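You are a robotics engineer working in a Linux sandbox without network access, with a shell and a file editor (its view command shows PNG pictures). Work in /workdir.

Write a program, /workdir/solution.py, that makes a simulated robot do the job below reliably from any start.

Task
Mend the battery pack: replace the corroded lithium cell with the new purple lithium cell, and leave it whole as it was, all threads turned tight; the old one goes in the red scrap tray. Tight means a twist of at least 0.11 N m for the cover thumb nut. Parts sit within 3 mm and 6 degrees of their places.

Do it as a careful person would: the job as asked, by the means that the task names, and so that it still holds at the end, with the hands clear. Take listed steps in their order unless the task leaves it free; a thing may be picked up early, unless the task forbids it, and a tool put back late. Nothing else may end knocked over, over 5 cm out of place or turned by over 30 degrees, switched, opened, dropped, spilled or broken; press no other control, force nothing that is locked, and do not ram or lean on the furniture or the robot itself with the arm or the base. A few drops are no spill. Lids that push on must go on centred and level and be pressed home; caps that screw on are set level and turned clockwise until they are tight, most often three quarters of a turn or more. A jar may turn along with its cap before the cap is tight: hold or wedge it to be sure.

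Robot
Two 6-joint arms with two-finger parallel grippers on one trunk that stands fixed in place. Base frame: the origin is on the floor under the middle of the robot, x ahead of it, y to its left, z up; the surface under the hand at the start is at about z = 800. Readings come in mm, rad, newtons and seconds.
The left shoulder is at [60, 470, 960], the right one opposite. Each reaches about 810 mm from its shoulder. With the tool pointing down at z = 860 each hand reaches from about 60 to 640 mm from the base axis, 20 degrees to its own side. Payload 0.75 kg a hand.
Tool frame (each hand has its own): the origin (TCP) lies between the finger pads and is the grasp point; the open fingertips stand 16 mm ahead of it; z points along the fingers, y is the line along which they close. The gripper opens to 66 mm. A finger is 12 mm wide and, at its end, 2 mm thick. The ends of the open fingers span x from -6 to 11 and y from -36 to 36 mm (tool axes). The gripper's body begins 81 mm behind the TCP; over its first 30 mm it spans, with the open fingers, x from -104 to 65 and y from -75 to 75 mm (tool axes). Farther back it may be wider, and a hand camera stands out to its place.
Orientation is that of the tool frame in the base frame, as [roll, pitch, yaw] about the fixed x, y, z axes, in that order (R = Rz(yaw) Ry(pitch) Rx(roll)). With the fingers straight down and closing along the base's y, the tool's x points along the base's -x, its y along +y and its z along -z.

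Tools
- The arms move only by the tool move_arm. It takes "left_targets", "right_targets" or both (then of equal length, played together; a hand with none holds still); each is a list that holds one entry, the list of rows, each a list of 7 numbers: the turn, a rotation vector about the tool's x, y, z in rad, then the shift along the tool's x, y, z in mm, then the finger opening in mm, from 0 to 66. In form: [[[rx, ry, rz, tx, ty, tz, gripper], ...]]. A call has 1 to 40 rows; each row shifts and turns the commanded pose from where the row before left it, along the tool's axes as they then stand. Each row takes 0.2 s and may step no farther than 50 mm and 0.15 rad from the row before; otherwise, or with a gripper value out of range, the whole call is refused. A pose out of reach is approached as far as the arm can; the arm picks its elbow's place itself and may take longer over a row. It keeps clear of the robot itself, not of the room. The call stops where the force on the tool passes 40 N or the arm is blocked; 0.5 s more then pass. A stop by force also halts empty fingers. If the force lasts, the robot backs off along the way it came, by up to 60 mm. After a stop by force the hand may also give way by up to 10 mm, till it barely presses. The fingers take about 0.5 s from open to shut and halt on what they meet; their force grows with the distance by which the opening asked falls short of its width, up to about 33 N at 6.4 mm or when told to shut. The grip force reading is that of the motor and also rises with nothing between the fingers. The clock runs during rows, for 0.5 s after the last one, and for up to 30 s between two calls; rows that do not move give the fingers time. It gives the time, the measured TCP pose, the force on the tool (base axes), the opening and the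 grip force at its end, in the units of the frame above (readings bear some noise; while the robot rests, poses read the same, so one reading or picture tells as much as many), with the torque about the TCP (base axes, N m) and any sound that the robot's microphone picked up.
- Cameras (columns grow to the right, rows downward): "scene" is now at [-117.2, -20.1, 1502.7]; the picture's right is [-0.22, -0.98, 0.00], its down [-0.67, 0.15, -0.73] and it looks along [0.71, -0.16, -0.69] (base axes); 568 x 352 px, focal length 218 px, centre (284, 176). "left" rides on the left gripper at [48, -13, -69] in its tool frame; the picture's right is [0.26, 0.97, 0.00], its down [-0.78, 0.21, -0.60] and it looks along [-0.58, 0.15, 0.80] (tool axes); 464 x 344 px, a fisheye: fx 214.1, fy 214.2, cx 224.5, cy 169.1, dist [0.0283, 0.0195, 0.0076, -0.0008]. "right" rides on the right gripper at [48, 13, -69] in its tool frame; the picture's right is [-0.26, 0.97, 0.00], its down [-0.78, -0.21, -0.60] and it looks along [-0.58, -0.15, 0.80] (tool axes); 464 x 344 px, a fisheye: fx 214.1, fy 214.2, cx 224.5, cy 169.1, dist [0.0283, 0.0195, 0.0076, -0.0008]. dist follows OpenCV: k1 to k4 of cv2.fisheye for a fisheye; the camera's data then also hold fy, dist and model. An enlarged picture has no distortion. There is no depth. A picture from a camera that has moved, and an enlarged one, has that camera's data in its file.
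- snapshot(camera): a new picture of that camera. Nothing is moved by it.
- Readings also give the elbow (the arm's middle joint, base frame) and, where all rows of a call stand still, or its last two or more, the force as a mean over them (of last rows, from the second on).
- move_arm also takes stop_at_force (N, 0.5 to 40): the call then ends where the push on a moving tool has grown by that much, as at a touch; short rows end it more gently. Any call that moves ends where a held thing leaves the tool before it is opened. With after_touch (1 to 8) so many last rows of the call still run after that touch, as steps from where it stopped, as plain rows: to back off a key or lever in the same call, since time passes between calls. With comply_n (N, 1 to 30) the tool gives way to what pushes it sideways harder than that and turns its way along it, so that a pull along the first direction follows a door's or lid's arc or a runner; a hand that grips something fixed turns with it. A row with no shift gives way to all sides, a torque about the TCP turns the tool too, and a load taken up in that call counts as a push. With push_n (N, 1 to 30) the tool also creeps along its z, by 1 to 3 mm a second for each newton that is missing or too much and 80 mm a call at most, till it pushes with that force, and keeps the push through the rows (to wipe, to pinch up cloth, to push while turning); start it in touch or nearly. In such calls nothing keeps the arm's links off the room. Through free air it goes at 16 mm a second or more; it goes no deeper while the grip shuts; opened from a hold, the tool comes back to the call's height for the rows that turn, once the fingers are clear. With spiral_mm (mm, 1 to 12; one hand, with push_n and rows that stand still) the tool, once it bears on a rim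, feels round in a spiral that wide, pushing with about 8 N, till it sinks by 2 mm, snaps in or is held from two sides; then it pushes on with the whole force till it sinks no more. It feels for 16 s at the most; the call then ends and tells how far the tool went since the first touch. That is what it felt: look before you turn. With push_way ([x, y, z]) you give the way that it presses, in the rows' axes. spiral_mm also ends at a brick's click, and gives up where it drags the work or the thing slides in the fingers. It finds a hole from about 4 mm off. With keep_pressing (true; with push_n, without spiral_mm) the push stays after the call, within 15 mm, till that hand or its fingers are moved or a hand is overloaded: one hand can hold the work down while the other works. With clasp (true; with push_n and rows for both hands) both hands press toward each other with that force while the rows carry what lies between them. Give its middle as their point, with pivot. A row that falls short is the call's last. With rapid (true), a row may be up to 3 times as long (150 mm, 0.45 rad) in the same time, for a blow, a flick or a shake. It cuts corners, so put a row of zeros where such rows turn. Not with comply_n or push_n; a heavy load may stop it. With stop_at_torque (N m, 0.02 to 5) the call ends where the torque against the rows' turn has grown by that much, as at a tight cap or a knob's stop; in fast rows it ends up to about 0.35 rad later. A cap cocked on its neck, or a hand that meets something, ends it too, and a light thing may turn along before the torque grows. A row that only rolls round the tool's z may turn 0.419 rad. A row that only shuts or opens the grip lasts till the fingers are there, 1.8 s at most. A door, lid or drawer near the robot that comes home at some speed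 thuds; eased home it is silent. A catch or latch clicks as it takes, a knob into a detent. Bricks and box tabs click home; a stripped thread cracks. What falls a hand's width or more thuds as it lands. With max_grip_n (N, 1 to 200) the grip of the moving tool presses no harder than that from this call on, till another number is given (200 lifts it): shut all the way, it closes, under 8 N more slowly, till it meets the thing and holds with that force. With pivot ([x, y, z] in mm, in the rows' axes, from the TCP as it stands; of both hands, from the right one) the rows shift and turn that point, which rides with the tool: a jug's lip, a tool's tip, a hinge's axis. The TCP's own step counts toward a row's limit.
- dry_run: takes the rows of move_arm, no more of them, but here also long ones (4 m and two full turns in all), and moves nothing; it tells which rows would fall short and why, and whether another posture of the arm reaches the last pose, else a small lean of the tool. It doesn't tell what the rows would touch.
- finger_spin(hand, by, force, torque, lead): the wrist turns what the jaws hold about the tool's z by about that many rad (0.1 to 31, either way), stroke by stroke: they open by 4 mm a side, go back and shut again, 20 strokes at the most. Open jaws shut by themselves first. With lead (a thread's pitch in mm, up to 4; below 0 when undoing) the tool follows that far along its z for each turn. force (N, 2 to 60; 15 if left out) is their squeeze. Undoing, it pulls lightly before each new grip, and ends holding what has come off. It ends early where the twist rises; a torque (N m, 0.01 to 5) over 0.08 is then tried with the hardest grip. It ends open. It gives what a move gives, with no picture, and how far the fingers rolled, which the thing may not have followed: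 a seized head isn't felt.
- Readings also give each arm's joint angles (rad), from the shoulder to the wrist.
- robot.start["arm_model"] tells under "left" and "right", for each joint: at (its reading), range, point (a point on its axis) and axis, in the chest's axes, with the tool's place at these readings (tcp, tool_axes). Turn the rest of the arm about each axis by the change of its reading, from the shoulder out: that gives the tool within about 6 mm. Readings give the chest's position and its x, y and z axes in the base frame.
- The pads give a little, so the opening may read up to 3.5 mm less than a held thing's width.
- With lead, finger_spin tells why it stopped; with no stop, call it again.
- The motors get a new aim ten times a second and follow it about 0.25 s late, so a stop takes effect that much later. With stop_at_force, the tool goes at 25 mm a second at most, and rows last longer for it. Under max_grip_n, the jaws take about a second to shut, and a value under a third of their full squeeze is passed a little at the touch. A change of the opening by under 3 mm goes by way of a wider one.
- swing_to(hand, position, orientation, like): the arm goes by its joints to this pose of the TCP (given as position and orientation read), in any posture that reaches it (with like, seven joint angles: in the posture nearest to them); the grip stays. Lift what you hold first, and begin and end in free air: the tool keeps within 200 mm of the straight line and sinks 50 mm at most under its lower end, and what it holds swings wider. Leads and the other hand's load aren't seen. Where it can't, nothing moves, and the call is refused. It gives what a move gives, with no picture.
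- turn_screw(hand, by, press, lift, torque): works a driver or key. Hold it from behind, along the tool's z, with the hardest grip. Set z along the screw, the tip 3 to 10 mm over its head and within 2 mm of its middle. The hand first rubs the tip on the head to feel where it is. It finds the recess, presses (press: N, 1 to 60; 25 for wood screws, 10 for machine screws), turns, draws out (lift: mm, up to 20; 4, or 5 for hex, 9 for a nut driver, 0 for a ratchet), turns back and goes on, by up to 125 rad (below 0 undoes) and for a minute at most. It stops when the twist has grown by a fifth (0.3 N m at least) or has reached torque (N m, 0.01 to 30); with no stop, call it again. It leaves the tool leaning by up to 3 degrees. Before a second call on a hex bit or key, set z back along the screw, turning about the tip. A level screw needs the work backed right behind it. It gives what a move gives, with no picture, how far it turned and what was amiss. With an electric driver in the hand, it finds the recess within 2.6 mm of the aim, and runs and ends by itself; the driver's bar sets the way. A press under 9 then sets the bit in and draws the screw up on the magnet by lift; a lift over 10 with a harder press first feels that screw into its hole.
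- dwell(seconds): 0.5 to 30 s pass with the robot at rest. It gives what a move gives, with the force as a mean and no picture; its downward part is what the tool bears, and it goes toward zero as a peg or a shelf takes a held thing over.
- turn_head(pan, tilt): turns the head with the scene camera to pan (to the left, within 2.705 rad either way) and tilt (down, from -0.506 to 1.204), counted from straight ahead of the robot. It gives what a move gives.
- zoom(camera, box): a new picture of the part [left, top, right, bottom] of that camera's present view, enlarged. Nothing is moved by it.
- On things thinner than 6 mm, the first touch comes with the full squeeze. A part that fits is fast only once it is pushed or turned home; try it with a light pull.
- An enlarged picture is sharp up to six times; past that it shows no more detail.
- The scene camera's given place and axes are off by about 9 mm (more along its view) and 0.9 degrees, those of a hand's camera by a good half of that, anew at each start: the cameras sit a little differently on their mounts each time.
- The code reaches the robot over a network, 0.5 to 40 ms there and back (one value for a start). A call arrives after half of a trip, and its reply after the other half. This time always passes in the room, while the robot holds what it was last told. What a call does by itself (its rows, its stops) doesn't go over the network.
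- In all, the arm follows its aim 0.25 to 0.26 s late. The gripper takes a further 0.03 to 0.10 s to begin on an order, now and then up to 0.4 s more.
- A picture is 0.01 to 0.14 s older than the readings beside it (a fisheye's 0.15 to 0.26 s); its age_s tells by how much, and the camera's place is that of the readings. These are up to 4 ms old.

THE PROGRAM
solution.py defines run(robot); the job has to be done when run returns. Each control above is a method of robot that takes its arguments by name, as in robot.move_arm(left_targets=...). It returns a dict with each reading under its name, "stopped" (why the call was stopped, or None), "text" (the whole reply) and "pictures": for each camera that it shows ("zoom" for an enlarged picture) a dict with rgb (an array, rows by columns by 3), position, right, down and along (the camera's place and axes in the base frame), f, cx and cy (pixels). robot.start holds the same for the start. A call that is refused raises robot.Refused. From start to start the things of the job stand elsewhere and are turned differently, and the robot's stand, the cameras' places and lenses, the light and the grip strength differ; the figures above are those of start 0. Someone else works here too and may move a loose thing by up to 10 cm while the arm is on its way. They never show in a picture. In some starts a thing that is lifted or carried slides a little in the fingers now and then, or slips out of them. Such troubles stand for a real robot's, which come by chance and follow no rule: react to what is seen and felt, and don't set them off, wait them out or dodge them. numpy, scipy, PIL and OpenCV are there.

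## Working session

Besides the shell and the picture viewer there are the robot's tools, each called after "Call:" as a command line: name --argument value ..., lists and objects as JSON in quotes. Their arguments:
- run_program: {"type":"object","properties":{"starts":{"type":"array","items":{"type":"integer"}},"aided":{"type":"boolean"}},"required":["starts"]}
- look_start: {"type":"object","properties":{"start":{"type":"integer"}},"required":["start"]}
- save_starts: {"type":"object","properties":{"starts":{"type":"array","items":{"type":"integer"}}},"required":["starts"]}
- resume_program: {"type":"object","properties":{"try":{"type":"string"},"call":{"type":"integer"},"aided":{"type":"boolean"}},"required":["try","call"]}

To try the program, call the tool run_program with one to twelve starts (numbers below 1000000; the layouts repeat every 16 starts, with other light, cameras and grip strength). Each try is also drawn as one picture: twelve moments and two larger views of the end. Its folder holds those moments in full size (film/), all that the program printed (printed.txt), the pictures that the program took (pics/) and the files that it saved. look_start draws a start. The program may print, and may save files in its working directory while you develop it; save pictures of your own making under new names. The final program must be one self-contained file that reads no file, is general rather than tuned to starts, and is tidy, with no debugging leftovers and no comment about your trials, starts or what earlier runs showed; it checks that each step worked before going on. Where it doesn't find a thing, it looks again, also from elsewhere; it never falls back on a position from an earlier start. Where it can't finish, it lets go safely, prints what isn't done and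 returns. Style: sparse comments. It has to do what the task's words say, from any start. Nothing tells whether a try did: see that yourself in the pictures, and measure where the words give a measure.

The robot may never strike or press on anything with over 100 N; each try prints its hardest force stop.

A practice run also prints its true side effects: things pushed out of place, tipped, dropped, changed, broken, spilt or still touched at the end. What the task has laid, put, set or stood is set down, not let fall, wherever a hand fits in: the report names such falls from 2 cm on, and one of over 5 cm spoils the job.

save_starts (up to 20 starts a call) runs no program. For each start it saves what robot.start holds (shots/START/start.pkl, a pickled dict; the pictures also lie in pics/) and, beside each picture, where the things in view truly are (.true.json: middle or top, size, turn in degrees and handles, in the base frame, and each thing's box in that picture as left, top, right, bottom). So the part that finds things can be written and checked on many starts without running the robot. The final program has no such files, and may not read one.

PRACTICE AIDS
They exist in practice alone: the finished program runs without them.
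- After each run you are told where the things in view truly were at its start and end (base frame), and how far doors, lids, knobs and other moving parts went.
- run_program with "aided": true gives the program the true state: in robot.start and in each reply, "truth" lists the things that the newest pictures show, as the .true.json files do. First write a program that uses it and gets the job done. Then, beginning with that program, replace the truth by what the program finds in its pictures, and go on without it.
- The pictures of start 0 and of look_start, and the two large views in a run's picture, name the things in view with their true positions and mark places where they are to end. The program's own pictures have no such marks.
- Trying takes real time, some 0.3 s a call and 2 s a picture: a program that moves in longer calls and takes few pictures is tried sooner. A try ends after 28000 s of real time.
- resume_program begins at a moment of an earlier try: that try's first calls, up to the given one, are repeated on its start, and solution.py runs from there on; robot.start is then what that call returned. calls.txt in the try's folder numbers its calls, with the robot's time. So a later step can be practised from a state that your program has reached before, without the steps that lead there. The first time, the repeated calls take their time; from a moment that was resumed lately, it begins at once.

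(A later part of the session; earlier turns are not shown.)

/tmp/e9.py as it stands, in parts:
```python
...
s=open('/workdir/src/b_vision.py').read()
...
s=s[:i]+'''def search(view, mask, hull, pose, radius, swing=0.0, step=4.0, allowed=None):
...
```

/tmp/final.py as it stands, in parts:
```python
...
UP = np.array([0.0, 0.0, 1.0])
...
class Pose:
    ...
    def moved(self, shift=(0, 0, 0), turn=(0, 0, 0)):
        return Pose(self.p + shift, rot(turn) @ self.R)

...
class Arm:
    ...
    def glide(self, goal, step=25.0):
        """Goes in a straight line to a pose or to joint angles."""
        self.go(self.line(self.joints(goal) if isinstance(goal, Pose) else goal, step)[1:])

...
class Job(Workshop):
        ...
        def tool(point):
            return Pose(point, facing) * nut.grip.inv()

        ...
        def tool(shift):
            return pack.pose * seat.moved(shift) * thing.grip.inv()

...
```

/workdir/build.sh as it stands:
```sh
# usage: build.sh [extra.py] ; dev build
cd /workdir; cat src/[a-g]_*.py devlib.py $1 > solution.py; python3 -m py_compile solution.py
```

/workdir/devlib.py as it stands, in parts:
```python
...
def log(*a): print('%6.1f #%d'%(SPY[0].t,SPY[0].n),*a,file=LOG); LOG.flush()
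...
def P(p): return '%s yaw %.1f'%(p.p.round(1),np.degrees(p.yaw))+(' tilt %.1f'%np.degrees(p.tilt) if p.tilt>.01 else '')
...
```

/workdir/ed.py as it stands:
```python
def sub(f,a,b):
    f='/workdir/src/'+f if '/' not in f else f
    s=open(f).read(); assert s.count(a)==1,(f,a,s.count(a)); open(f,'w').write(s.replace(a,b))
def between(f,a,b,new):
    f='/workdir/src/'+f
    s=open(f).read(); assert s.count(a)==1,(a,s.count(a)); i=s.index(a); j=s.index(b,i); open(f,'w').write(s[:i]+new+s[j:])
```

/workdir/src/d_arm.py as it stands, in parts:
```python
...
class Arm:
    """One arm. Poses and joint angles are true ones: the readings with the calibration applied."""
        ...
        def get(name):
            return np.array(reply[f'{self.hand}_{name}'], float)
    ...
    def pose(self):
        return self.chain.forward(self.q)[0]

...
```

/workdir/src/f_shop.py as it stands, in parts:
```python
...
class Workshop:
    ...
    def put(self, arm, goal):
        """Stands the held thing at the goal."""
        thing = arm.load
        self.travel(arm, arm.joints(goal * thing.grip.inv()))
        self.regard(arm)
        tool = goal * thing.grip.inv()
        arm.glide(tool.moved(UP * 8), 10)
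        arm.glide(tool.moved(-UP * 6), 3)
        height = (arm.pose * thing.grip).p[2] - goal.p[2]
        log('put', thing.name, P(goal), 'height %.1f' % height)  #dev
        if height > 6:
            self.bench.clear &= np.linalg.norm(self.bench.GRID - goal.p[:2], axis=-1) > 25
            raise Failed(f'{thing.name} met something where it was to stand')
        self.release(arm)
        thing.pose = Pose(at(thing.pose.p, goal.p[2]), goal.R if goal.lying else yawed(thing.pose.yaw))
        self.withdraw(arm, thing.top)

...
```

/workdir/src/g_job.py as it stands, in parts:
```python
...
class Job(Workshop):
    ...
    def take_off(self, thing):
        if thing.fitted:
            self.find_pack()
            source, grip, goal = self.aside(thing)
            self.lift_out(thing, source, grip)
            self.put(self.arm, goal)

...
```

Call:
run_program --starts '[54,55,88,60]'

```text
start 54: the program ran to its end; ended at 1097 s after 975 calls; force stops 0; side effects: none; picture: runs/042_start54/film.png
truly, at the start (base frame, mm): battery case middle [291.0, 28.0, 849.0], turned -80.0 degrees; purple lithium cell middle [389.0, -114.0, 832.0], turned 85.0 degrees; orange battery cover middle [291.0, 28.0, 865.0], turned -80.0 degrees; cover thumb nut middle [283.0, 75.0, 894.0], turned -80.0 degrees; cover thumb nut middle [299.0, -18.0, 894.0], turned -80.0 degrees; red scrap tray top [292.0, -115.0, 804.0], turned -21.0 degrees; red scrap tray middle [292.0, -115.0, 812.0], turned -21.0 degrees; parts scale tare button middle [524.0, 75.0, 819.0], slid to -0.0 (shut 0.0, open 2.0); steel parts dish middle [570.0, -100.0, 821.0], turned -90.0 degrees; purple spare board middle [495.0, 295.0, 804.0], turned -113.0 degrees; pliers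 middle [581.0, 229.0, 807.0], turned 2.0 degrees; parts scale middle [610.0, 130.0, 809.0], turned -90.0 degrees
truly, at the end (base frame, mm): battery case middle [305.0, 50.0, 849.0], turned -57.0 degrees; purple lithium cell middle [389.0, -114.0, 832.0], turned 85.0 degrees; orange battery cover middle [304.0, 50.0, 865.0], turned -57.0 degrees; cover thumb nut middle [280.0, 89.0, 898.0], turned 72.0 degrees; cover thumb nut middle [331.0, 10.0, 899.0], turned 24.0 degrees; red scrap tray top [292.0, -115.0, 804.0], turned -21.0 degrees; red scrap tray middle [292.0, -115.0, 812.0], turned -21.0 degrees; parts scale tare button middle [524.0, 75.0, 819.0], slid to -0.0 (shut 0.0, open 2.0); purple spare board middle [495.0, 295.0, 804.0], turned -113.0 degrees; pliers middle [581.0, 229.0, 807.0], turned 2.0 degrees; parts scale middle [610.0, 130.0, 809.0], turned -90.0 degrees; steel parts dish middle [570.0, -100.0, 821.0], turned -90.0 degrees
truly, parts that move: parts scale tare button slides from 0 (shut) to 2 (open) mm: -0 at the start, -0 to -0 on the way, -0 at the end; top drawer unit drawer slides from 0 (shut) to 455 (open) mm: 0 at the start, 0 to 0 on the way, 0 at the end
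sleeve: thumb nut 1 is not where it was

start 55: the program ran to its end; ended at 1094 s after 956 calls; force stops 0; side effects: none; picture: runs/042_start55/film.png
truly, at the start (base frame, mm): battery case middle [289.0, 10.0, 849.0], turned -80.0 degrees; purple lithium cell middle [441.0, -70.0, 832.0], turned 52.0 degrees; orange battery cover middle [289.0, 10.0, 865.0], turned -80.0 degrees; cover thumb nut middle [281.0, 56.0, 894.0], turned -80.0 degrees; cover thumb nut middle [297.0, -36.0, 894.0], turned -80.0 degrees; red scrap tray top [414.0, -226.0, 804.0], turned 24.0 degrees; red scrap tray middle [414.0, -226.0, 812.0], turned 24.0 degrees; steel parts dish middle [570.0, -200.0, 821.0], turned -90.0 degrees; purple spare board middle [495.0, 195.0, 804.0], turned -113.0 degrees; parts scale middle [610.0, 30.0, 809.0], turned -90.0 degrees; pliers middle [581.0, 129.0, 807.0], turned 2.0 degrees; silver rechargeable cell middle [540.0, 230.0, 807.0], turned 169.0 degrees; blue rechargeable cell middle [570.0, 230.0, 807.0], turned 174.0 degrees
truly, at the end (base frame, mm): battery case middle [288.0, 19.0, 849.0], turned -77.0 degrees; purple lithium cell middle [441.0, -70.0, 832.0], turned 52.0 degrees; orange battery cover middle [289.0, 18.0, 865.0], turned -77.0 degrees; cover thumb nut middle [278.0, 64.0, 898.0], turned -86.0 degrees; cover thumb nut middle [425.0, 80.0, 805.0], turned -160.0 degrees; red scrap tray top [414.0, -226.0, 804.0], turned 24.0 degrees; purple spare board middle [495.0, 195.0, 804.0], turned -113.0 degrees; pliers middle [581.0, 129.0, 807.0], turned 2.0 degrees; silver rechargeable cell middle [540.0, 230.0, 807.0], turned 169.0 degrees; red scrap tray middle [414.0, -226.0, 812.0], turned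 24.0 degrees; parts scale middle [610.0, 30.0, 809.0], turned -90.0 degrees; blue rechargeable cell middle [570.0, 230.0, 807.0], turned 174.0 degrees; green rechargeable cell middle [600.0, 230.0, 807.0], turned -180.0 degrees; steel parts dish middle [570.0, -200.0, 821.0], turned -90.0 degrees; flux pen middle [604.0, 287.0, 807.0], turned -97.0 degrees; circuit board with a cold joint middle [550.0, 370.0, 806.0], turned -84.0 degrees
truly, parts that move: parts scale tare button slides from 0 (shut) to 2 (open) mm: -0 at the start, -0 to -0 on the way, -0 at the end
sleeve: thumb nut 1 is not where it was
sleeve: thumb nut 1 does not go on its stud

start 88: the program ran to its end; ended at 1160 s after 1046 calls; force stops 0; side effects: none; picture: runs/042_start88/film.png
truly, at the start (base frame, mm): battery case middle [369.0, 48.0, 849.0], turned -110.0 degrees; purple lithium cell middle [462.0, 64.0, 832.0], turned 10.0 degrees; orange battery cover middle [369.0, 48.0, 865.0], turned -110.0 degrees; cover thumb nut middle [384.0, 92.0, 894.0], turned -110.0 degrees; cover thumb nut middle [353.0, 3.0, 894.0], turned -110.0 degrees; red scrap tray top [310.0, -165.0, 804.0], turned -90.0 degrees; red scrap tray middle [310.0, -165.0, 812.0], turned -90.0 degrees; purple spare board middle [495.0, 295.0, 804.0], turned -113.0 degrees; pliers middle [581.0, 229.0, 807.0], turned 2.0 degrees; silver rechargeable cell middle [540.0, 330.0, 807.0], turned 169.0 degrees; steel parts dish middle [570.0, -100.0, 821.0], turned -90.0 degrees; blue rechargeable cell middle [570.0, 330.0, 807.0], turned 174.0 degrees; parts scale middle [610.0, 130.0, 809.0], turned -90.0 degrees; green rechargeable cell middle [600.0, 330.0, 807.0], turned -180.0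 degrees; flux pen middle [604.0, 387.0, 807.0], turned -97.0 degrees; circuit board with a cold joint middle [550.0, 470.0, 806.0], turned -84.0 degrees
truly, at the end (base frame, mm): battery case middle [362.0, 51.0, 849.0], turned -116.0 degrees; purple lithium cell middle [462.0, 64.0, 832.0], turned 10.0 degrees; orange battery cover middle [362.0, 51.0, 865.0], turned -116.0 degrees; cover thumb nut middle [382.0, 93.0, 898.0], turned 55.0 degrees; cover thumb nut middle [341.0, 9.0, 898.0], turned -91.0 degrees; red scrap tray top [310.0, -165.0, 804.0], turned -90.0 degrees; red scrap tray middle [310.0, -165.0, 812.0], turned -90.0 degrees; steel parts dish middle [570.0, -100.0, 821.0], turned -90.0 degrees; parts scale middle [610.0, 130.0, 809.0], turned -90.0 degrees; pliers middle [581.0, 229.0, 807.0], turned 2.0 degrees; purple spare board middle [495.0, 295.0, 804.0], turned -113.0 degrees; silver rechargeable cell middle [540.0, 330.0, 807.0], turned 169.0 degrees; blue rechargeable cell middle [570.0, 330.0, 807.0], turned 174.0 degrees; green rechargeable cell middle [600.0, 330.0, 807.0], turned -180.0 degrees; sponge middle [740.0, -140.0, 816.0]
truly, parts that move: parts scale tare button slides from 0 (shut) to 2 (open) mm: -0 at the start, -0 to -0 on the way, -0 at the end; top drawer unit drawer slides from 0 (shut) to 455 (open) mm: 0 at the start, 0 to 0 on the way, 0 at the end

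start 60: the program ran to its end; ended at 1000 s after 914 calls; force stops 0; side effects: none; picture: runs/042_start60/film.png
truly, at the start (base frame, mm): battery case middle [322.0, 161.0, 849.0], turned -95.0 degrees; purple lithium cell middle [413.0, 71.0, 832.0], turned 27.0 degrees; orange battery cover middle [322.0, 161.0, 865.0], turned -95.0 degrees; cover thumb nut middle [326.0, 208.0, 894.0], turned -95.0 degrees; cover thumb nut middle [318.0, 114.0, 894.0], turned -95.0 degrees; red scrap tray top [319.0, -94.0, 804.0], turned 25.0 degrees; red scrap tray middle [319.0, -94.0, 812.0], turned 25.0 degrees; parts scale tare button middle [524.0, 75.0, 819.0], slid to -0.0 (shut 0.0, open 2.0); purple spare board middle [495.0, 295.0, 804.0], turned -113.0 degrees; steel parts dish middle [570.0, -100.0, 821.0], turned -90.0 degrees; silver rechargeable cell middle [540.0, 330.0, 807.0], turned 169.0 degrees; blue rechargeable cell middle [570.0, 330.0, 807.0], turned 174.0 degrees; circuit board with a cold joint middle [550.0, 470.0, 806.0], turned -84.0 degrees; wing nut middle [508.0, 535.0, 807.0], turned -50.0 degrees; green rechargeable cell middle [600.0, 330.0, 807.0], turned 180.0 degrees; pliers middle [581.0, 229.0, 807.0], turned 2.0 degrees
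truly, at the end (base frame, mm): battery case middle [317.0, 165.0, 849.0], turned -92.0 degrees; purple lithium cell middle [413.0, 71.0, 832.0], turned 27.0 degrees; orange battery cover middle [317.0, 165.0, 865.0], turned -92.0 degrees; cover thumb nut middle [319.0, 212.0, 898.0], turned 171.0 degrees; cover thumb nut middle [315.0, 118.0, 898.0], turned -57.0 degrees; red scrap tray top [319.0, -94.0, 804.0], turned 25.0 degrees; red scrap tray middle [319.0, -94.0, 812.0], turned 25.0 degrees; purple spare board middle [495.0, 295.0, 804.0], turned -113.0 degrees; pliers middle [581.0, 229.0, 807.0], turned 2.0 degrees; parts scale middle [610.0, 130.0, 809.0], turned -90.0 degrees; silver rechargeable cell middle [540.0, 330.0, 807.0], turned 169.0 degrees; blue rechargeable cell middle [570.0, 330.0, 807.0], turned 174.0 degrees; steel parts dish middle [570.0, -100.0, 821.0], turned -90.0 degrees; green rechargeable cell middle [600.0, 330.0, 807.0], turned 180.0 degrees; flux pen middle [604.0, 387.0, 807.0], turned -97.0 degrees; circuit board with a cold joint middle [550.0, 470.0, 806.0], turned -84.0 degrees
truly, parts that move: parts scale tare button slides from 0 (shut) to 2 (open) mm: -0 at the start, -0 to -0 on the way, -0 at the end; top drawer unit drawer slides from 0 (shut) to 455 (open) mm: 0 at the start, 0 to 0 on the way, 0 at the end
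sleeve: thumb nut 1 is not where it was
sleeve: thumb nut 2 does not go on its stud
```

```bash
cd /workdir && for s in 54 55 88 60; do echo; echo == $s; grep -E "SPOIL|SLEEVED|TROUBLE|peck|in hand|nut height" runs/042_start$s/log.txt | python3 -c "
import sys,re
for l in sys.stdin:
    n=l.split()[1]; s=l.split(None,2)[2].strip()
    if s.startswith('in hand'): b=re.findall(r'\[(.*?)\]',s)[0].split(); print('(%.1f %.1f t%s)'%(float(b[0]),float(b[2]),s.split('tilt')[1].split()[0]),end=' ')
    elif s.startswith('peck'): print('d'+s.split('depth')[1].split()[0],end=' ')
    elif s.startswith('nut height'): print('H'+s.split()[2],end=' ')
    elif s.startswith('SPOIL'): print(s,end=' ')
    else: print(n,s)
"; done
```

```text
== 54
(0.0 16.1 t0.5) d4.7 (0.2 15.9 t-0.4) H4.6 #328 SLEEVED
(0.1 16.9 t1.8) d4.9 (0.2 16.8 t1.9) H3.6 #428 SLEEVED
(-0.5 16.7 t1.7) SPOIL 2.8 d0.4 (-0.1 16.2 t1.2) d4.8 (0.4 15.7 t-0.6) H4.7 #533 SLEEVED
(0.5 16.7 t1.8) SPOIL -2.8 d0.7 (0.8 16.6 t-1.3) d5.0 (-0.1 17.1 t3.2) H2.9 #656 SLEEVED
#728 TROUBLE sleeve thumb nut 1 is not where it was
(-1.4 17.0 t1.5) d5.0 (-1.3 16.9 t1.6) H3.5 #777 SLEEVED
(-1.6 16.4 t0.8) SPOIL -2.8 d-0.3 (-1.7 16.6 t0.9) d4.8 (-1.9 16.9 t0.1) H3.9 #907 SLEEVED
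(0.2 16.8 t1.1) SPOIL 2.8 d0.5 (0.7 16.3 t0.7) d4.5 (0.4 16.7 t1.3) H3.5 #968 SLEEVED

== 55
(0.6 15.8 t-0.4) d4.2 (0.4 15.9 t-0.3) H4.3 #304 SLEEVED
(0.4 17.0 t0.5) d4.2 (0.4 17.1 t0.6) H4.1 #398 SLEEVED
(0.6 15.6 t-0.1) SPOIL -2.8 d-0.2 (0.5 15.7 t0.5) d4.6 (0.3 15.9 t-0.3) H4.0 #512 SLEEVED
(0.0 16.8 t0.2) SPOIL 2.8 d-0.4 (0.2 16.7 t0.4) d4.5 (-0.1 16.8 t0.8) H4.0 #631 SLEEVED
#703 TROUBLE sleeve thumb nut 1 is not where it was
(-0.5 16.7 t0.3) d4.1 (-0.2 16.5 t0.2) H4.2 #752 SLEEVED
(-0.1 15.6 t-0.3) SPOIL 2.8 d0.6 (-2.3 14.5 t13.7) (-1.9 14.2 t13.0) (-2.0 14.3 t12.6) (-1.9 14.2 t13.0) (-2.0 14.3 t12.9) (-2.1 14.4 t13.8) #879 TROUBLE sleeve thumb nut 1 does not go on its stud
(0.1 17.2 t0.7) SPOIL 2.8 d-0.2 (0.1 17.1 t0.9) d4.4 (0.4 16.8 t0.3) H4.4 #949 SLEEVED

== 88
(0.1 16.2 t1.7) d4.5 (0.7 15.4 t0.3) H4.5 #330 SLEEVED
(0.7 16.1 t0.3) d4.2 (0.8 15.9 t0.1) H4.2 #433 SLEEVED
(0.3 15.8 t0.6) SPOIL 2.8 d-0.7 (0.2 15.9 t0.8) d4.5 (0.6 15.4 t0.2) H4.8 #541 SLEEVED
(0.3 15.5 t-0.5) SPOIL -2.8 d-0.6 (0.4 15.3 t-0.3) d3.9 (0.1 15.6 t-0.3) H4.2 #656 SLEEVED
(-0.0 17.4 t2.1) d4.9 (0.1 17.4 t1.3) H3.8 #758 SLEEVED
(1.6 16.0 t-0.3) d3.9 (1.5 16.0 t-0.4) H4.6 #853 SLEEVED
(-0.1 15.7 t1.0) SPOIL -2.8 d-0.9 (-0.0 15.6 t0.5) d4.2 (-0.1 15.6 t0.4) H4.4 #973 SLEEVED
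(0.1 16.0 t0.5) SPOIL -2.8 d-0.4 (0.3 15.7 t0.1) d4.4 (0.5 15.6 t-0.4) H4.4 #1036 SLEEVED

== 60
(0.2 16.0 t1.9) d4.2 (0.5 15.7 t1.2) H4.4 #300 SLEEVED
(-1.1 16.9 t1.8) d4.3 (-1.2 17.0 t1.0) H3.8 #400 SLEEVED
#481 TROUBLE sleeve thumb nut 1 is not where it was
(-0.7 16.2 t1.0) SPOIL 2.8 d1.7 (-1.9 14.4 t13.1) (-1.9 14.4 t13.1) (-1.9 14.5 t12.9) (-1.5 14.1 t12.1) (-1.6 14.2 t12.3) (-1.6 14.2 t12.4) #560 TROUBLE sleeve thumb nut 2 does not go on its stud
(-0.7 16.3 t1.1) d4.0 (-0.7 16.3 t1.1) H4.3 #620 SLEEVED
(-0.6 17.1 t0.3) d4.5 (-0.9 17.2 t1.0) H4.2 #715 SLEEVED
(-3.7 16.9 t2.7) SPOIL 2.8 d0.2 (-3.9 16.1 t7.1) (-3.0 15.8 t1.2) d4.3 (-2.9 15.8 t0.6) H4.3 #841 SLEEVED
(-1.7 16.2 t-0.4) SPOIL 2.8 d-0.8 (-2.0 16.0 t1.8) d3.8 (-2.0 16.2 t-0.4) H4.5 #904 SLEEVED
```

```bash
cd /workdir && for s in 54 55 60; do echo == $s; grep -B6 -A12 "is not where it was" runs/042_start$s/log.txt | grep -E "sight.*nut|confirm|TROUBLE|seek|put " | cut -c1-150; done
```

```text
== 54
 830.5 #724 sight left thumb nut 1 [414.  113.6 797.8] yaw -45.0 share [1. 1. 1.] moved [-0.8   1.11 -2.17]
 836.3 #728 confirm thumb nut 1 0.00 [0. 0. 0.]
 836.3 #728 TROUBLE sleeve thumb nut 1 is not where it was 
 860.2 #748 sight left thumb nut 2 [338.4 178.2 798.7] yaw -44.0 share [1. 1. 1.] moved [-1.09  1.35 -1.3 ]
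== 55
 824.7 #699 sight left thumb nut 1 [340.2 158.  799. ] yaw -45.7 share [1. 1. 1.] moved [ 0.06 -0.03 -1.04]
 830.6 #703 confirm thumb nut 1 0.00 [0. 0. 0.]
 830.6 #703 TROUBLE sleeve thumb nut 1 is not where it was 
 838.1 #709    seek thumb nut 1 0.67 0.33 [392.4 212.4 799.8] yaw -45.8
== 60
 552.2 #477 sight left thumb nut 1 [307.2  17.7 799.5] yaw -65.0 share [1. 1. 1.] moved [-1.1   1.2  -0.54]
 557.0 #481 confirm thumb nut 1 0.00 [0. 0. 0.]
 557.0 #481 TROUBLE sleeve thumb nut 1 is not where it was 
 565.3 #487    seek thumb nut 1 0.81 0.67 [257.5  85.3 799.7] yaw -65.1
```

```bash
cd /workdir && for r in 041_start58 041_start59 040_start57; do echo == $r; grep -B4 -A3 "NOTE" runs/$r/log.txt | cut -c1-330 | head -24; done
```

```text
== 041_start58
1012.9 #1082 nut height 1.4 [-0.72 -0.64  1.44]
1012.9 #1082 DATA 2 0.89 0.24 6.25 1.45 0.23 -0.34 -4.5 0.91 21.49
1014.4 #1083 TROUBLE sleeve thumb nut 2 does not go on its stud 
1018.4 #1087 regard thumb nut 2 share 0.83 [-4.47 -0.63  4.35] [-0.1   9.94  0.06] grip [-0.02  0.28 17.15]
1022.3 #1089       NOTE move_arm stopped in row 6 (left hand): the force on the tool passed its limit at 42 N (the readings are from after the stop); the commanded pose is now the measured one ['stopped in row 6 (left hand): the force on the tool passed its limit at 42 N (the readings are from after the stop); the commanded pose
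1022.3 #1089 put thumb nut 2 [276. 232. 800.] yaw -67.5 height 1.6
1029.5 #1096 END []
== 041_start59
 913.9 #979    peck miss [0.09 0.03 0.23] depth 5.2 drift [-0.02 -0.07]
 915.4 #982 in hand 0.38 [-1.4   0.44 17.22] [ 0.82  0.05 15.78] bore 20.0
 915.4 #982 TROUBLE sleeve thumb nut 2 sits askew in the fingers 
 919.9 #986 regard thumb nut 2 share 0.82 [-1.1   0.43 -0.3 ] [-0.07 19.17  0.01] grip [ 1.91  0.48 16.08]
 925.7 #988       NOTE move_arm stopped in row 7 (left hand): the force on the tool passed its limit at 42 N (the readings are from after the stop); the commanded pose is now the measured one ['stopped in row 7 (left hand): the force on the tool passed its limit at 42 N (the readings are from after the stop); the commanded pose 
 925.7 #988 put thumb nut 2 [320. 404. 800.] yaw -67.5 height 3.2
 933.1 #995 END []
== 040_start57
 379.7 #307 confirm the pack 1.00 [-0.06  1.07  0.05]
 382.6 #310 grasp the contact board miss [-0.42 -0.06 -0.42] q [0.98 0.5  1.42 0.   1.22 0.24] lean 0.00
 392.9 #317 regard the contact board share 1.00 [-0.44 -0.15  0.34] [-0.73 -0.22 -0.37] grip [ 3.3  -0.15 21.21]
 395.1 #319 put the contact board [320. 396. 800.] yaw 0.0 height 1.3
 395.8 #320       NOTE move_arm stopped in row 1 (left hand): the force on the tool passed its limit at 40 N (the readings are from after the stop); the commanded pose is now the measured one ['stopped in row 1 (left hand): the force on the tool passed its limit at 40 N (the readings are from after the stop); the commanded pose 
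 398.6 #323 CHECKPOINT 5 call 323 cpu 13 []
 398.6 #323 == putting the corroded cell in the scrap tray
 402.3 #326    shows the pack 0.8 [-3.  0.  0.]
```

```bash
cd /workdir && grep -h " do z" runs/040_start{57,58,59,60,67}/log.txt | awk '{print $5,$9,$12,$13}' | head -40 | paste - - - - - ; grep -h " undo" runs/040_start{57,59}/log.txt | head -6 | cut -c1-140; grep -h " put " runs/04*/log.txt | awk '{print $NF}' | sort -n | uniq -c | paste - - - - - - - -
```

```text
3.5 16 None p11	1.9 17 tight p11	3.3 16 None p11	3.1 16 tight p11	4.8 16 tight p11
2.6 15 None p11	1.9 20 tight p13	3.1 13 None p11	0.9 19 slid p15	1.7 10 tight p9
2.9 16 tight p11	4.5 14 None p11	1.5 22 tight p15	4.8 14 None p11	3.0 20 tight p17
3.6 9 tight p11	4.9 14 None p11	2.9 22 tight p15	4.6 17 None p11	3.7 19 tight p13
4.7 17 tight p11	2.9 16 None p11	3.1 22 tight p13	3.5 13 None p11	3.1 17 tight p11
2.8 14 tight p11				
  66.0 #60    undo [332.99  12.32 910.14] 15.9 -0.02 [-2.3  4.2 13.3]
  80.1 #71    undo [332.71  13.72 909.32] 15.9 -0.01 [-2.7  5.4 14.6]
  94.4 #82    undo [332.5   14.61 909.11] 15.9 -0.08 [-0.1  0.6 16.2]
 108.4 #93    undo [332.08  15.3  908.28] 15.9 -0.05 [-1.8  3.1 14.6]
 122.5 #104    undo [332.19  14.3  908.88] 15.9 -0.05 [ 3.4 -5.1 16.6]
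 136.5 #115    undo [331.98  14.96 905.28] 15.9 0.0 [ 4.  -5.3 17.7]
      1 -3.4	      1 -3.2	      1 -3.1	      2 -2.9	      1 -2.8	      1 -2.7	      2 -2.5	      3 -2.4
      1 -2.3	      5 -2.2	      8 -2.1	      4 -2.0	      5 -1.9	      5 -1.8	      5 -1.7	      1 -1.6
      5 -1.5	      4 -1.4	      1 -1.2	      3 -1.1	      5 -1.0	      2 -0.9	      4 -0.8	      3 -0.7
      1 -0.6	      5 -0.5	      3 -0.4	      2 -0.3	      5 -0.2	      6 -0.1	      1 0.0	      4 0.1
      4 0.2	      3 0.3	      2 0.4	      3 0.6	      1 0.7	      3 0.8	      1 0.9	      1 1.0
      2 1.1	      1 1.2	      2 1.3	      1 1.6	      1 1.8	      1 2.1	      1 2.3	      1 2.5
      1 3.2							
```

```bash
cd /workdir && grep CHECKPOINT runs/040_start57/log.txt | cut -c1-60 | head -7; cat > /tmp/h2.py <<'E'
RESUME=('040_start57',4)
_take=Arm.take
def take(s,r):
    _take(s,r)
    if s.load: log('   F',s.force,s.torque,'q',s.q,'p',s.pose.p,'elbow',r.get(s.hand+'_elbow'))
Arm.take=take
_follow=Arm.follow
def follow(s,orders):
    if s.load and len(orders)<8:
        for o in orders: _follow(s,[o]); log('      order',o.p)
    else: _follow(s,orders)
Arm.follow=follow
def main(job,k): job.take_off(job.board)
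E
sh build.sh /tmp/h2.py
```

```text
   0.0 #0 CHECKPOINT 0 call 0 cpu 1 []
  43.1 #40 CHECKPOINT 1 call 40 cpu 5 []
 180.4 #150 CHECKPOINT 2 call 150 cpu 7 []
 322.5 #262 CHECKPOINT 3 call 262 cpu 11 []
 362.2 #293 CHECKPOINT 4 call 293 cpu 12 []
 398.6 #323 CHECKPOINT 5 call 323 cpu 13 []
 518.6 #430 CHECKPOINT 6 call 430 cpu 21 []
```

Call:
resume_program --try "040_start57" --call 293

```text
start 57: the program ran to its end; ended at 400 s after 33 calls; force stops 1, the hardest at 40 N; side effects: none; picture: runs/043_start57/film.png
truly, at the start (base frame, mm): battery case middle [318.0, 51.0, 849.0], turned -57.0 degrees; purple lithium cell middle [383.0, -41.0, 832.0], turned 142.0 degrees; orange battery cover middle [318.0, 51.0, 865.0], turned -57.0 degrees; cover thumb nut middle [292.0, 91.0, 894.0], turned -57.0 degrees; cover thumb nut middle [343.0, 12.0, 894.0], turned -57.0 degrees; red scrap tray top [362.0, -148.0, 804.0], turned 91.0 degrees; red scrap tray middle [362.0, -148.0, 812.0], turned 91.0 degrees; parts scale tare button middle [524.0, 75.0, 819.0], slid to -0.0 (shut 0.0, open 2.0); purple spare board middle [495.0, 295.0, 804.0], turned -113.0 degrees; pliers middle [581.0, 229.0, 807.0], turned 2.0 degrees; parts scale middle [610.0, 130.0, 809.0], turned -90.0 degrees; silver rechargeable cell middle [540.0, 330.0, 807.0], turned 169.0 degrees; blue rechargeable cell middle [570.0, 330.0, 807.0], turned 174.0 degrees; steel parts dish middle [570.0, -100.0, 821.0], turned -90.0 degrees; green rechargeable cell middle [600.0, 330.0, 807.0], turned 180.0 degrees; flux pen middle [604.0, 387.0, 807.0], turned -97.0 degrees
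truly, at the end (base frame, mm): battery case middle [321.0, 70.0, 849.0], turned -43.0 degrees; purple lithium cell middle [304.0, 87.0, 838.0], turned -43.0 degrees; purple lithium cell middle [383.0, -41.0, 832.0], turned 142.0 degrees; purple lithium cell middle [339.0, 54.0, 838.0], turned -43.0 degrees; blue contact board middle [335.0, 396.0, 807.0], turned -1.0 degrees; orange battery cover middle [347.0, 283.0, 823.0], turned -1.0 degrees; cover thumb nut middle [419.0, 162.0, 805.0], turned 159.0 degrees; cover thumb nut middle [350.0, 195.0, 805.0], turned 157.0 degrees; corroded lithium cell middle [321.0, 70.0, 838.0], turned -43.0 degrees; red scrap tray top [362.0, -148.0, 804.0], turned 91.0 degrees; purple spare board middle [495.0, 295.0, 804.0], turned -113.0 degrees; silver rechargeable cell middle [540.0, 330.0, 807.0], turned 169.0 degrees; wing nut middle [508.0, 535.0, 807.0], turned -50.0 degrees; circuit board with a cold joint middle [550.0, 470.0, 806.0], turned -84.0 degrees; blue rechargeable cell middle [570.0, 330.0, 807.0], turned 174.0 degrees; green rechargeable cell middle [600.0, 330.0, 807.0], turned 180.0 degrees
truly, parts that move: parts scale tare button slides from 0 (shut) to 2 (open) mm: -0 at the start, -0 to -0 on the way, -0 at the end; top drawer unit drawer slides from 0 (shut) to 455 (open) mm: 0 at the start, 0 to 0 on the way, 0 at the end
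```

```bash
cd /workdir && tail -22 runs/043_start57/log.txt | cut -c1-190
```

```text
 374.4 #303 sight left the pack [310.8  67.9 800.4] yaw -42.6 share [0.88 0.88 0.88] moved [-0.65  0.33  0.46]
 379.6 #307 confirm the pack 1.00 [-0.17  0.92 -0.17]
 382.4 #310 grasp the contact board miss [-0.21 -0.23 -0.6 ] q [ 0.99  0.5   1.42 -0.    1.22  0.24] lean 0.00
 386.3 #313    F [ 0.3 -0.4 -4.2] [-0.14 -0.13  0.  ] q [ 0.99  0.47  1.37 -0.    1.33  0.24] p [310.38  69.86 924.91] elbow [163.9, 315.1, 1202.0]
 387.0 #314    F [-0.7  0.4 -3.6] [-0.16 -0.03 -0.02] q [ 0.99  0.46  1.35 -0.    1.37  0.24] p [308.36  72.01 933.19] elbow [162.9, 316.1, 1203.1]
 387.0 #314       order [318.55  65.99 953.88]
 392.0 #315    F [ 1.  -0.4  2.5] [0.05 0.14 0.01] q [0.25 0.08 2.34 0.01 0.74 0.24] p [319.4  394.3  831.65] elbow [139.9, 450.2, 1254.9]
 392.7 #316    F [ 0.7 -0.7  3.1] [ 0.05  0.14 -0.06] q [0.25 0.08 2.34 0.01 0.74 0.24] p [319.2  394.39 831.25] elbow [139.9, 450.2, 1254.9]
 392.7 #317 regard the contact board share 1.00 [-0.35  0.    0.2 ] [-0.32 -0.26  0.05] grip [ 1.07  0.   20.63]
 393.5 #318    F [-3.1  0.8  2.6] [-0.02  0.17  0.03] q [ 0.25  0.1   2.34 -0.01  0.73  0.25] p [319.33 396.75 825.41] elbow [145.8, 449.0, 1253.0]
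 393.5 #318       order [338.54 395.33 827.45]
 394.3 #319    F [-0.4  1.3 16. ] [0.07 0.09 0.02] q [ 0.25  0.11  2.34 -0.01  0.72  0.25] p [319.52 396.57 822.49] elbow [148.1, 448.0, 1252.1]
 394.3 #319       order [333.11 395.66 819.79]
 395.0 #320    F [-6.8  2.5 23.8] [ 0.08  0.13 -0.02] q [ 0.25  0.11  2.34 -0.01  0.71  0.25] p [319.62 396.56 822.29] elbow [148.1, 448.0, 1252.1]
 395.0 #320       order [333.63 395.68 817.11]
 395.7 #321    F [-6.1  2.7 33.1] [ 0.12  0.55 -0.09] q [ 0.25  0.11  2.34 -0.01  0.71  0.25] p [320.9  395.99 822.04] elbow [148.1, 448.0, 1252.1]
 395.7 #321       order [334.12 395.57 814.44]
 396.5 #322    F [-10.5   4.   37.9] [ 0.11  0.56 -0.08] q [ 0.25  0.11  2.34 -0.01  0.7   0.25] p [321.69 396.17 822.03] elbow [148.1, 448.0, 1252.1]
 396.5 #322       order [334.62 395.45 811.76]
 396.5 #322 put the contact board [320. 396. 800.] yaw 0.0 height 1.4
 397.2 #323       NOTE move_arm stopped in row 1 (left hand): the force on the tool passed its limit at 40 N (the readings are from after the stop); the commanded pose is now the measured on
 400.2 #326 END []
```

```bash
cd /workdir && python3 - <<'E'
from ed import *
sub('f_shop.py','''        arm.glide(tool.moved(-UP * 6), 3)
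''','''        unloaded = arm.force[2]
        for z in (2, -1, -3.5, -6):
            arm.glide(tool.moved(UP * z), 3)
            if arm.force[2] > max(unloaded, 0) + 14:
                break
''')
sub('f_shop.py',"log('put', thing.name, P(goal), 'height %.1f' % height)","log('put', thing.name, P(goal), 'z', z, 'F %.0f %.0f' % (unloaded, arm.force[2]), 'height %.1f' % height)")
E
sh build.sh && python3 final.py /tmp/final.py && cp -r src old/src_044
```

```text
once numpy
once __call__
once __mul__
undefined set() 1764 lines
```

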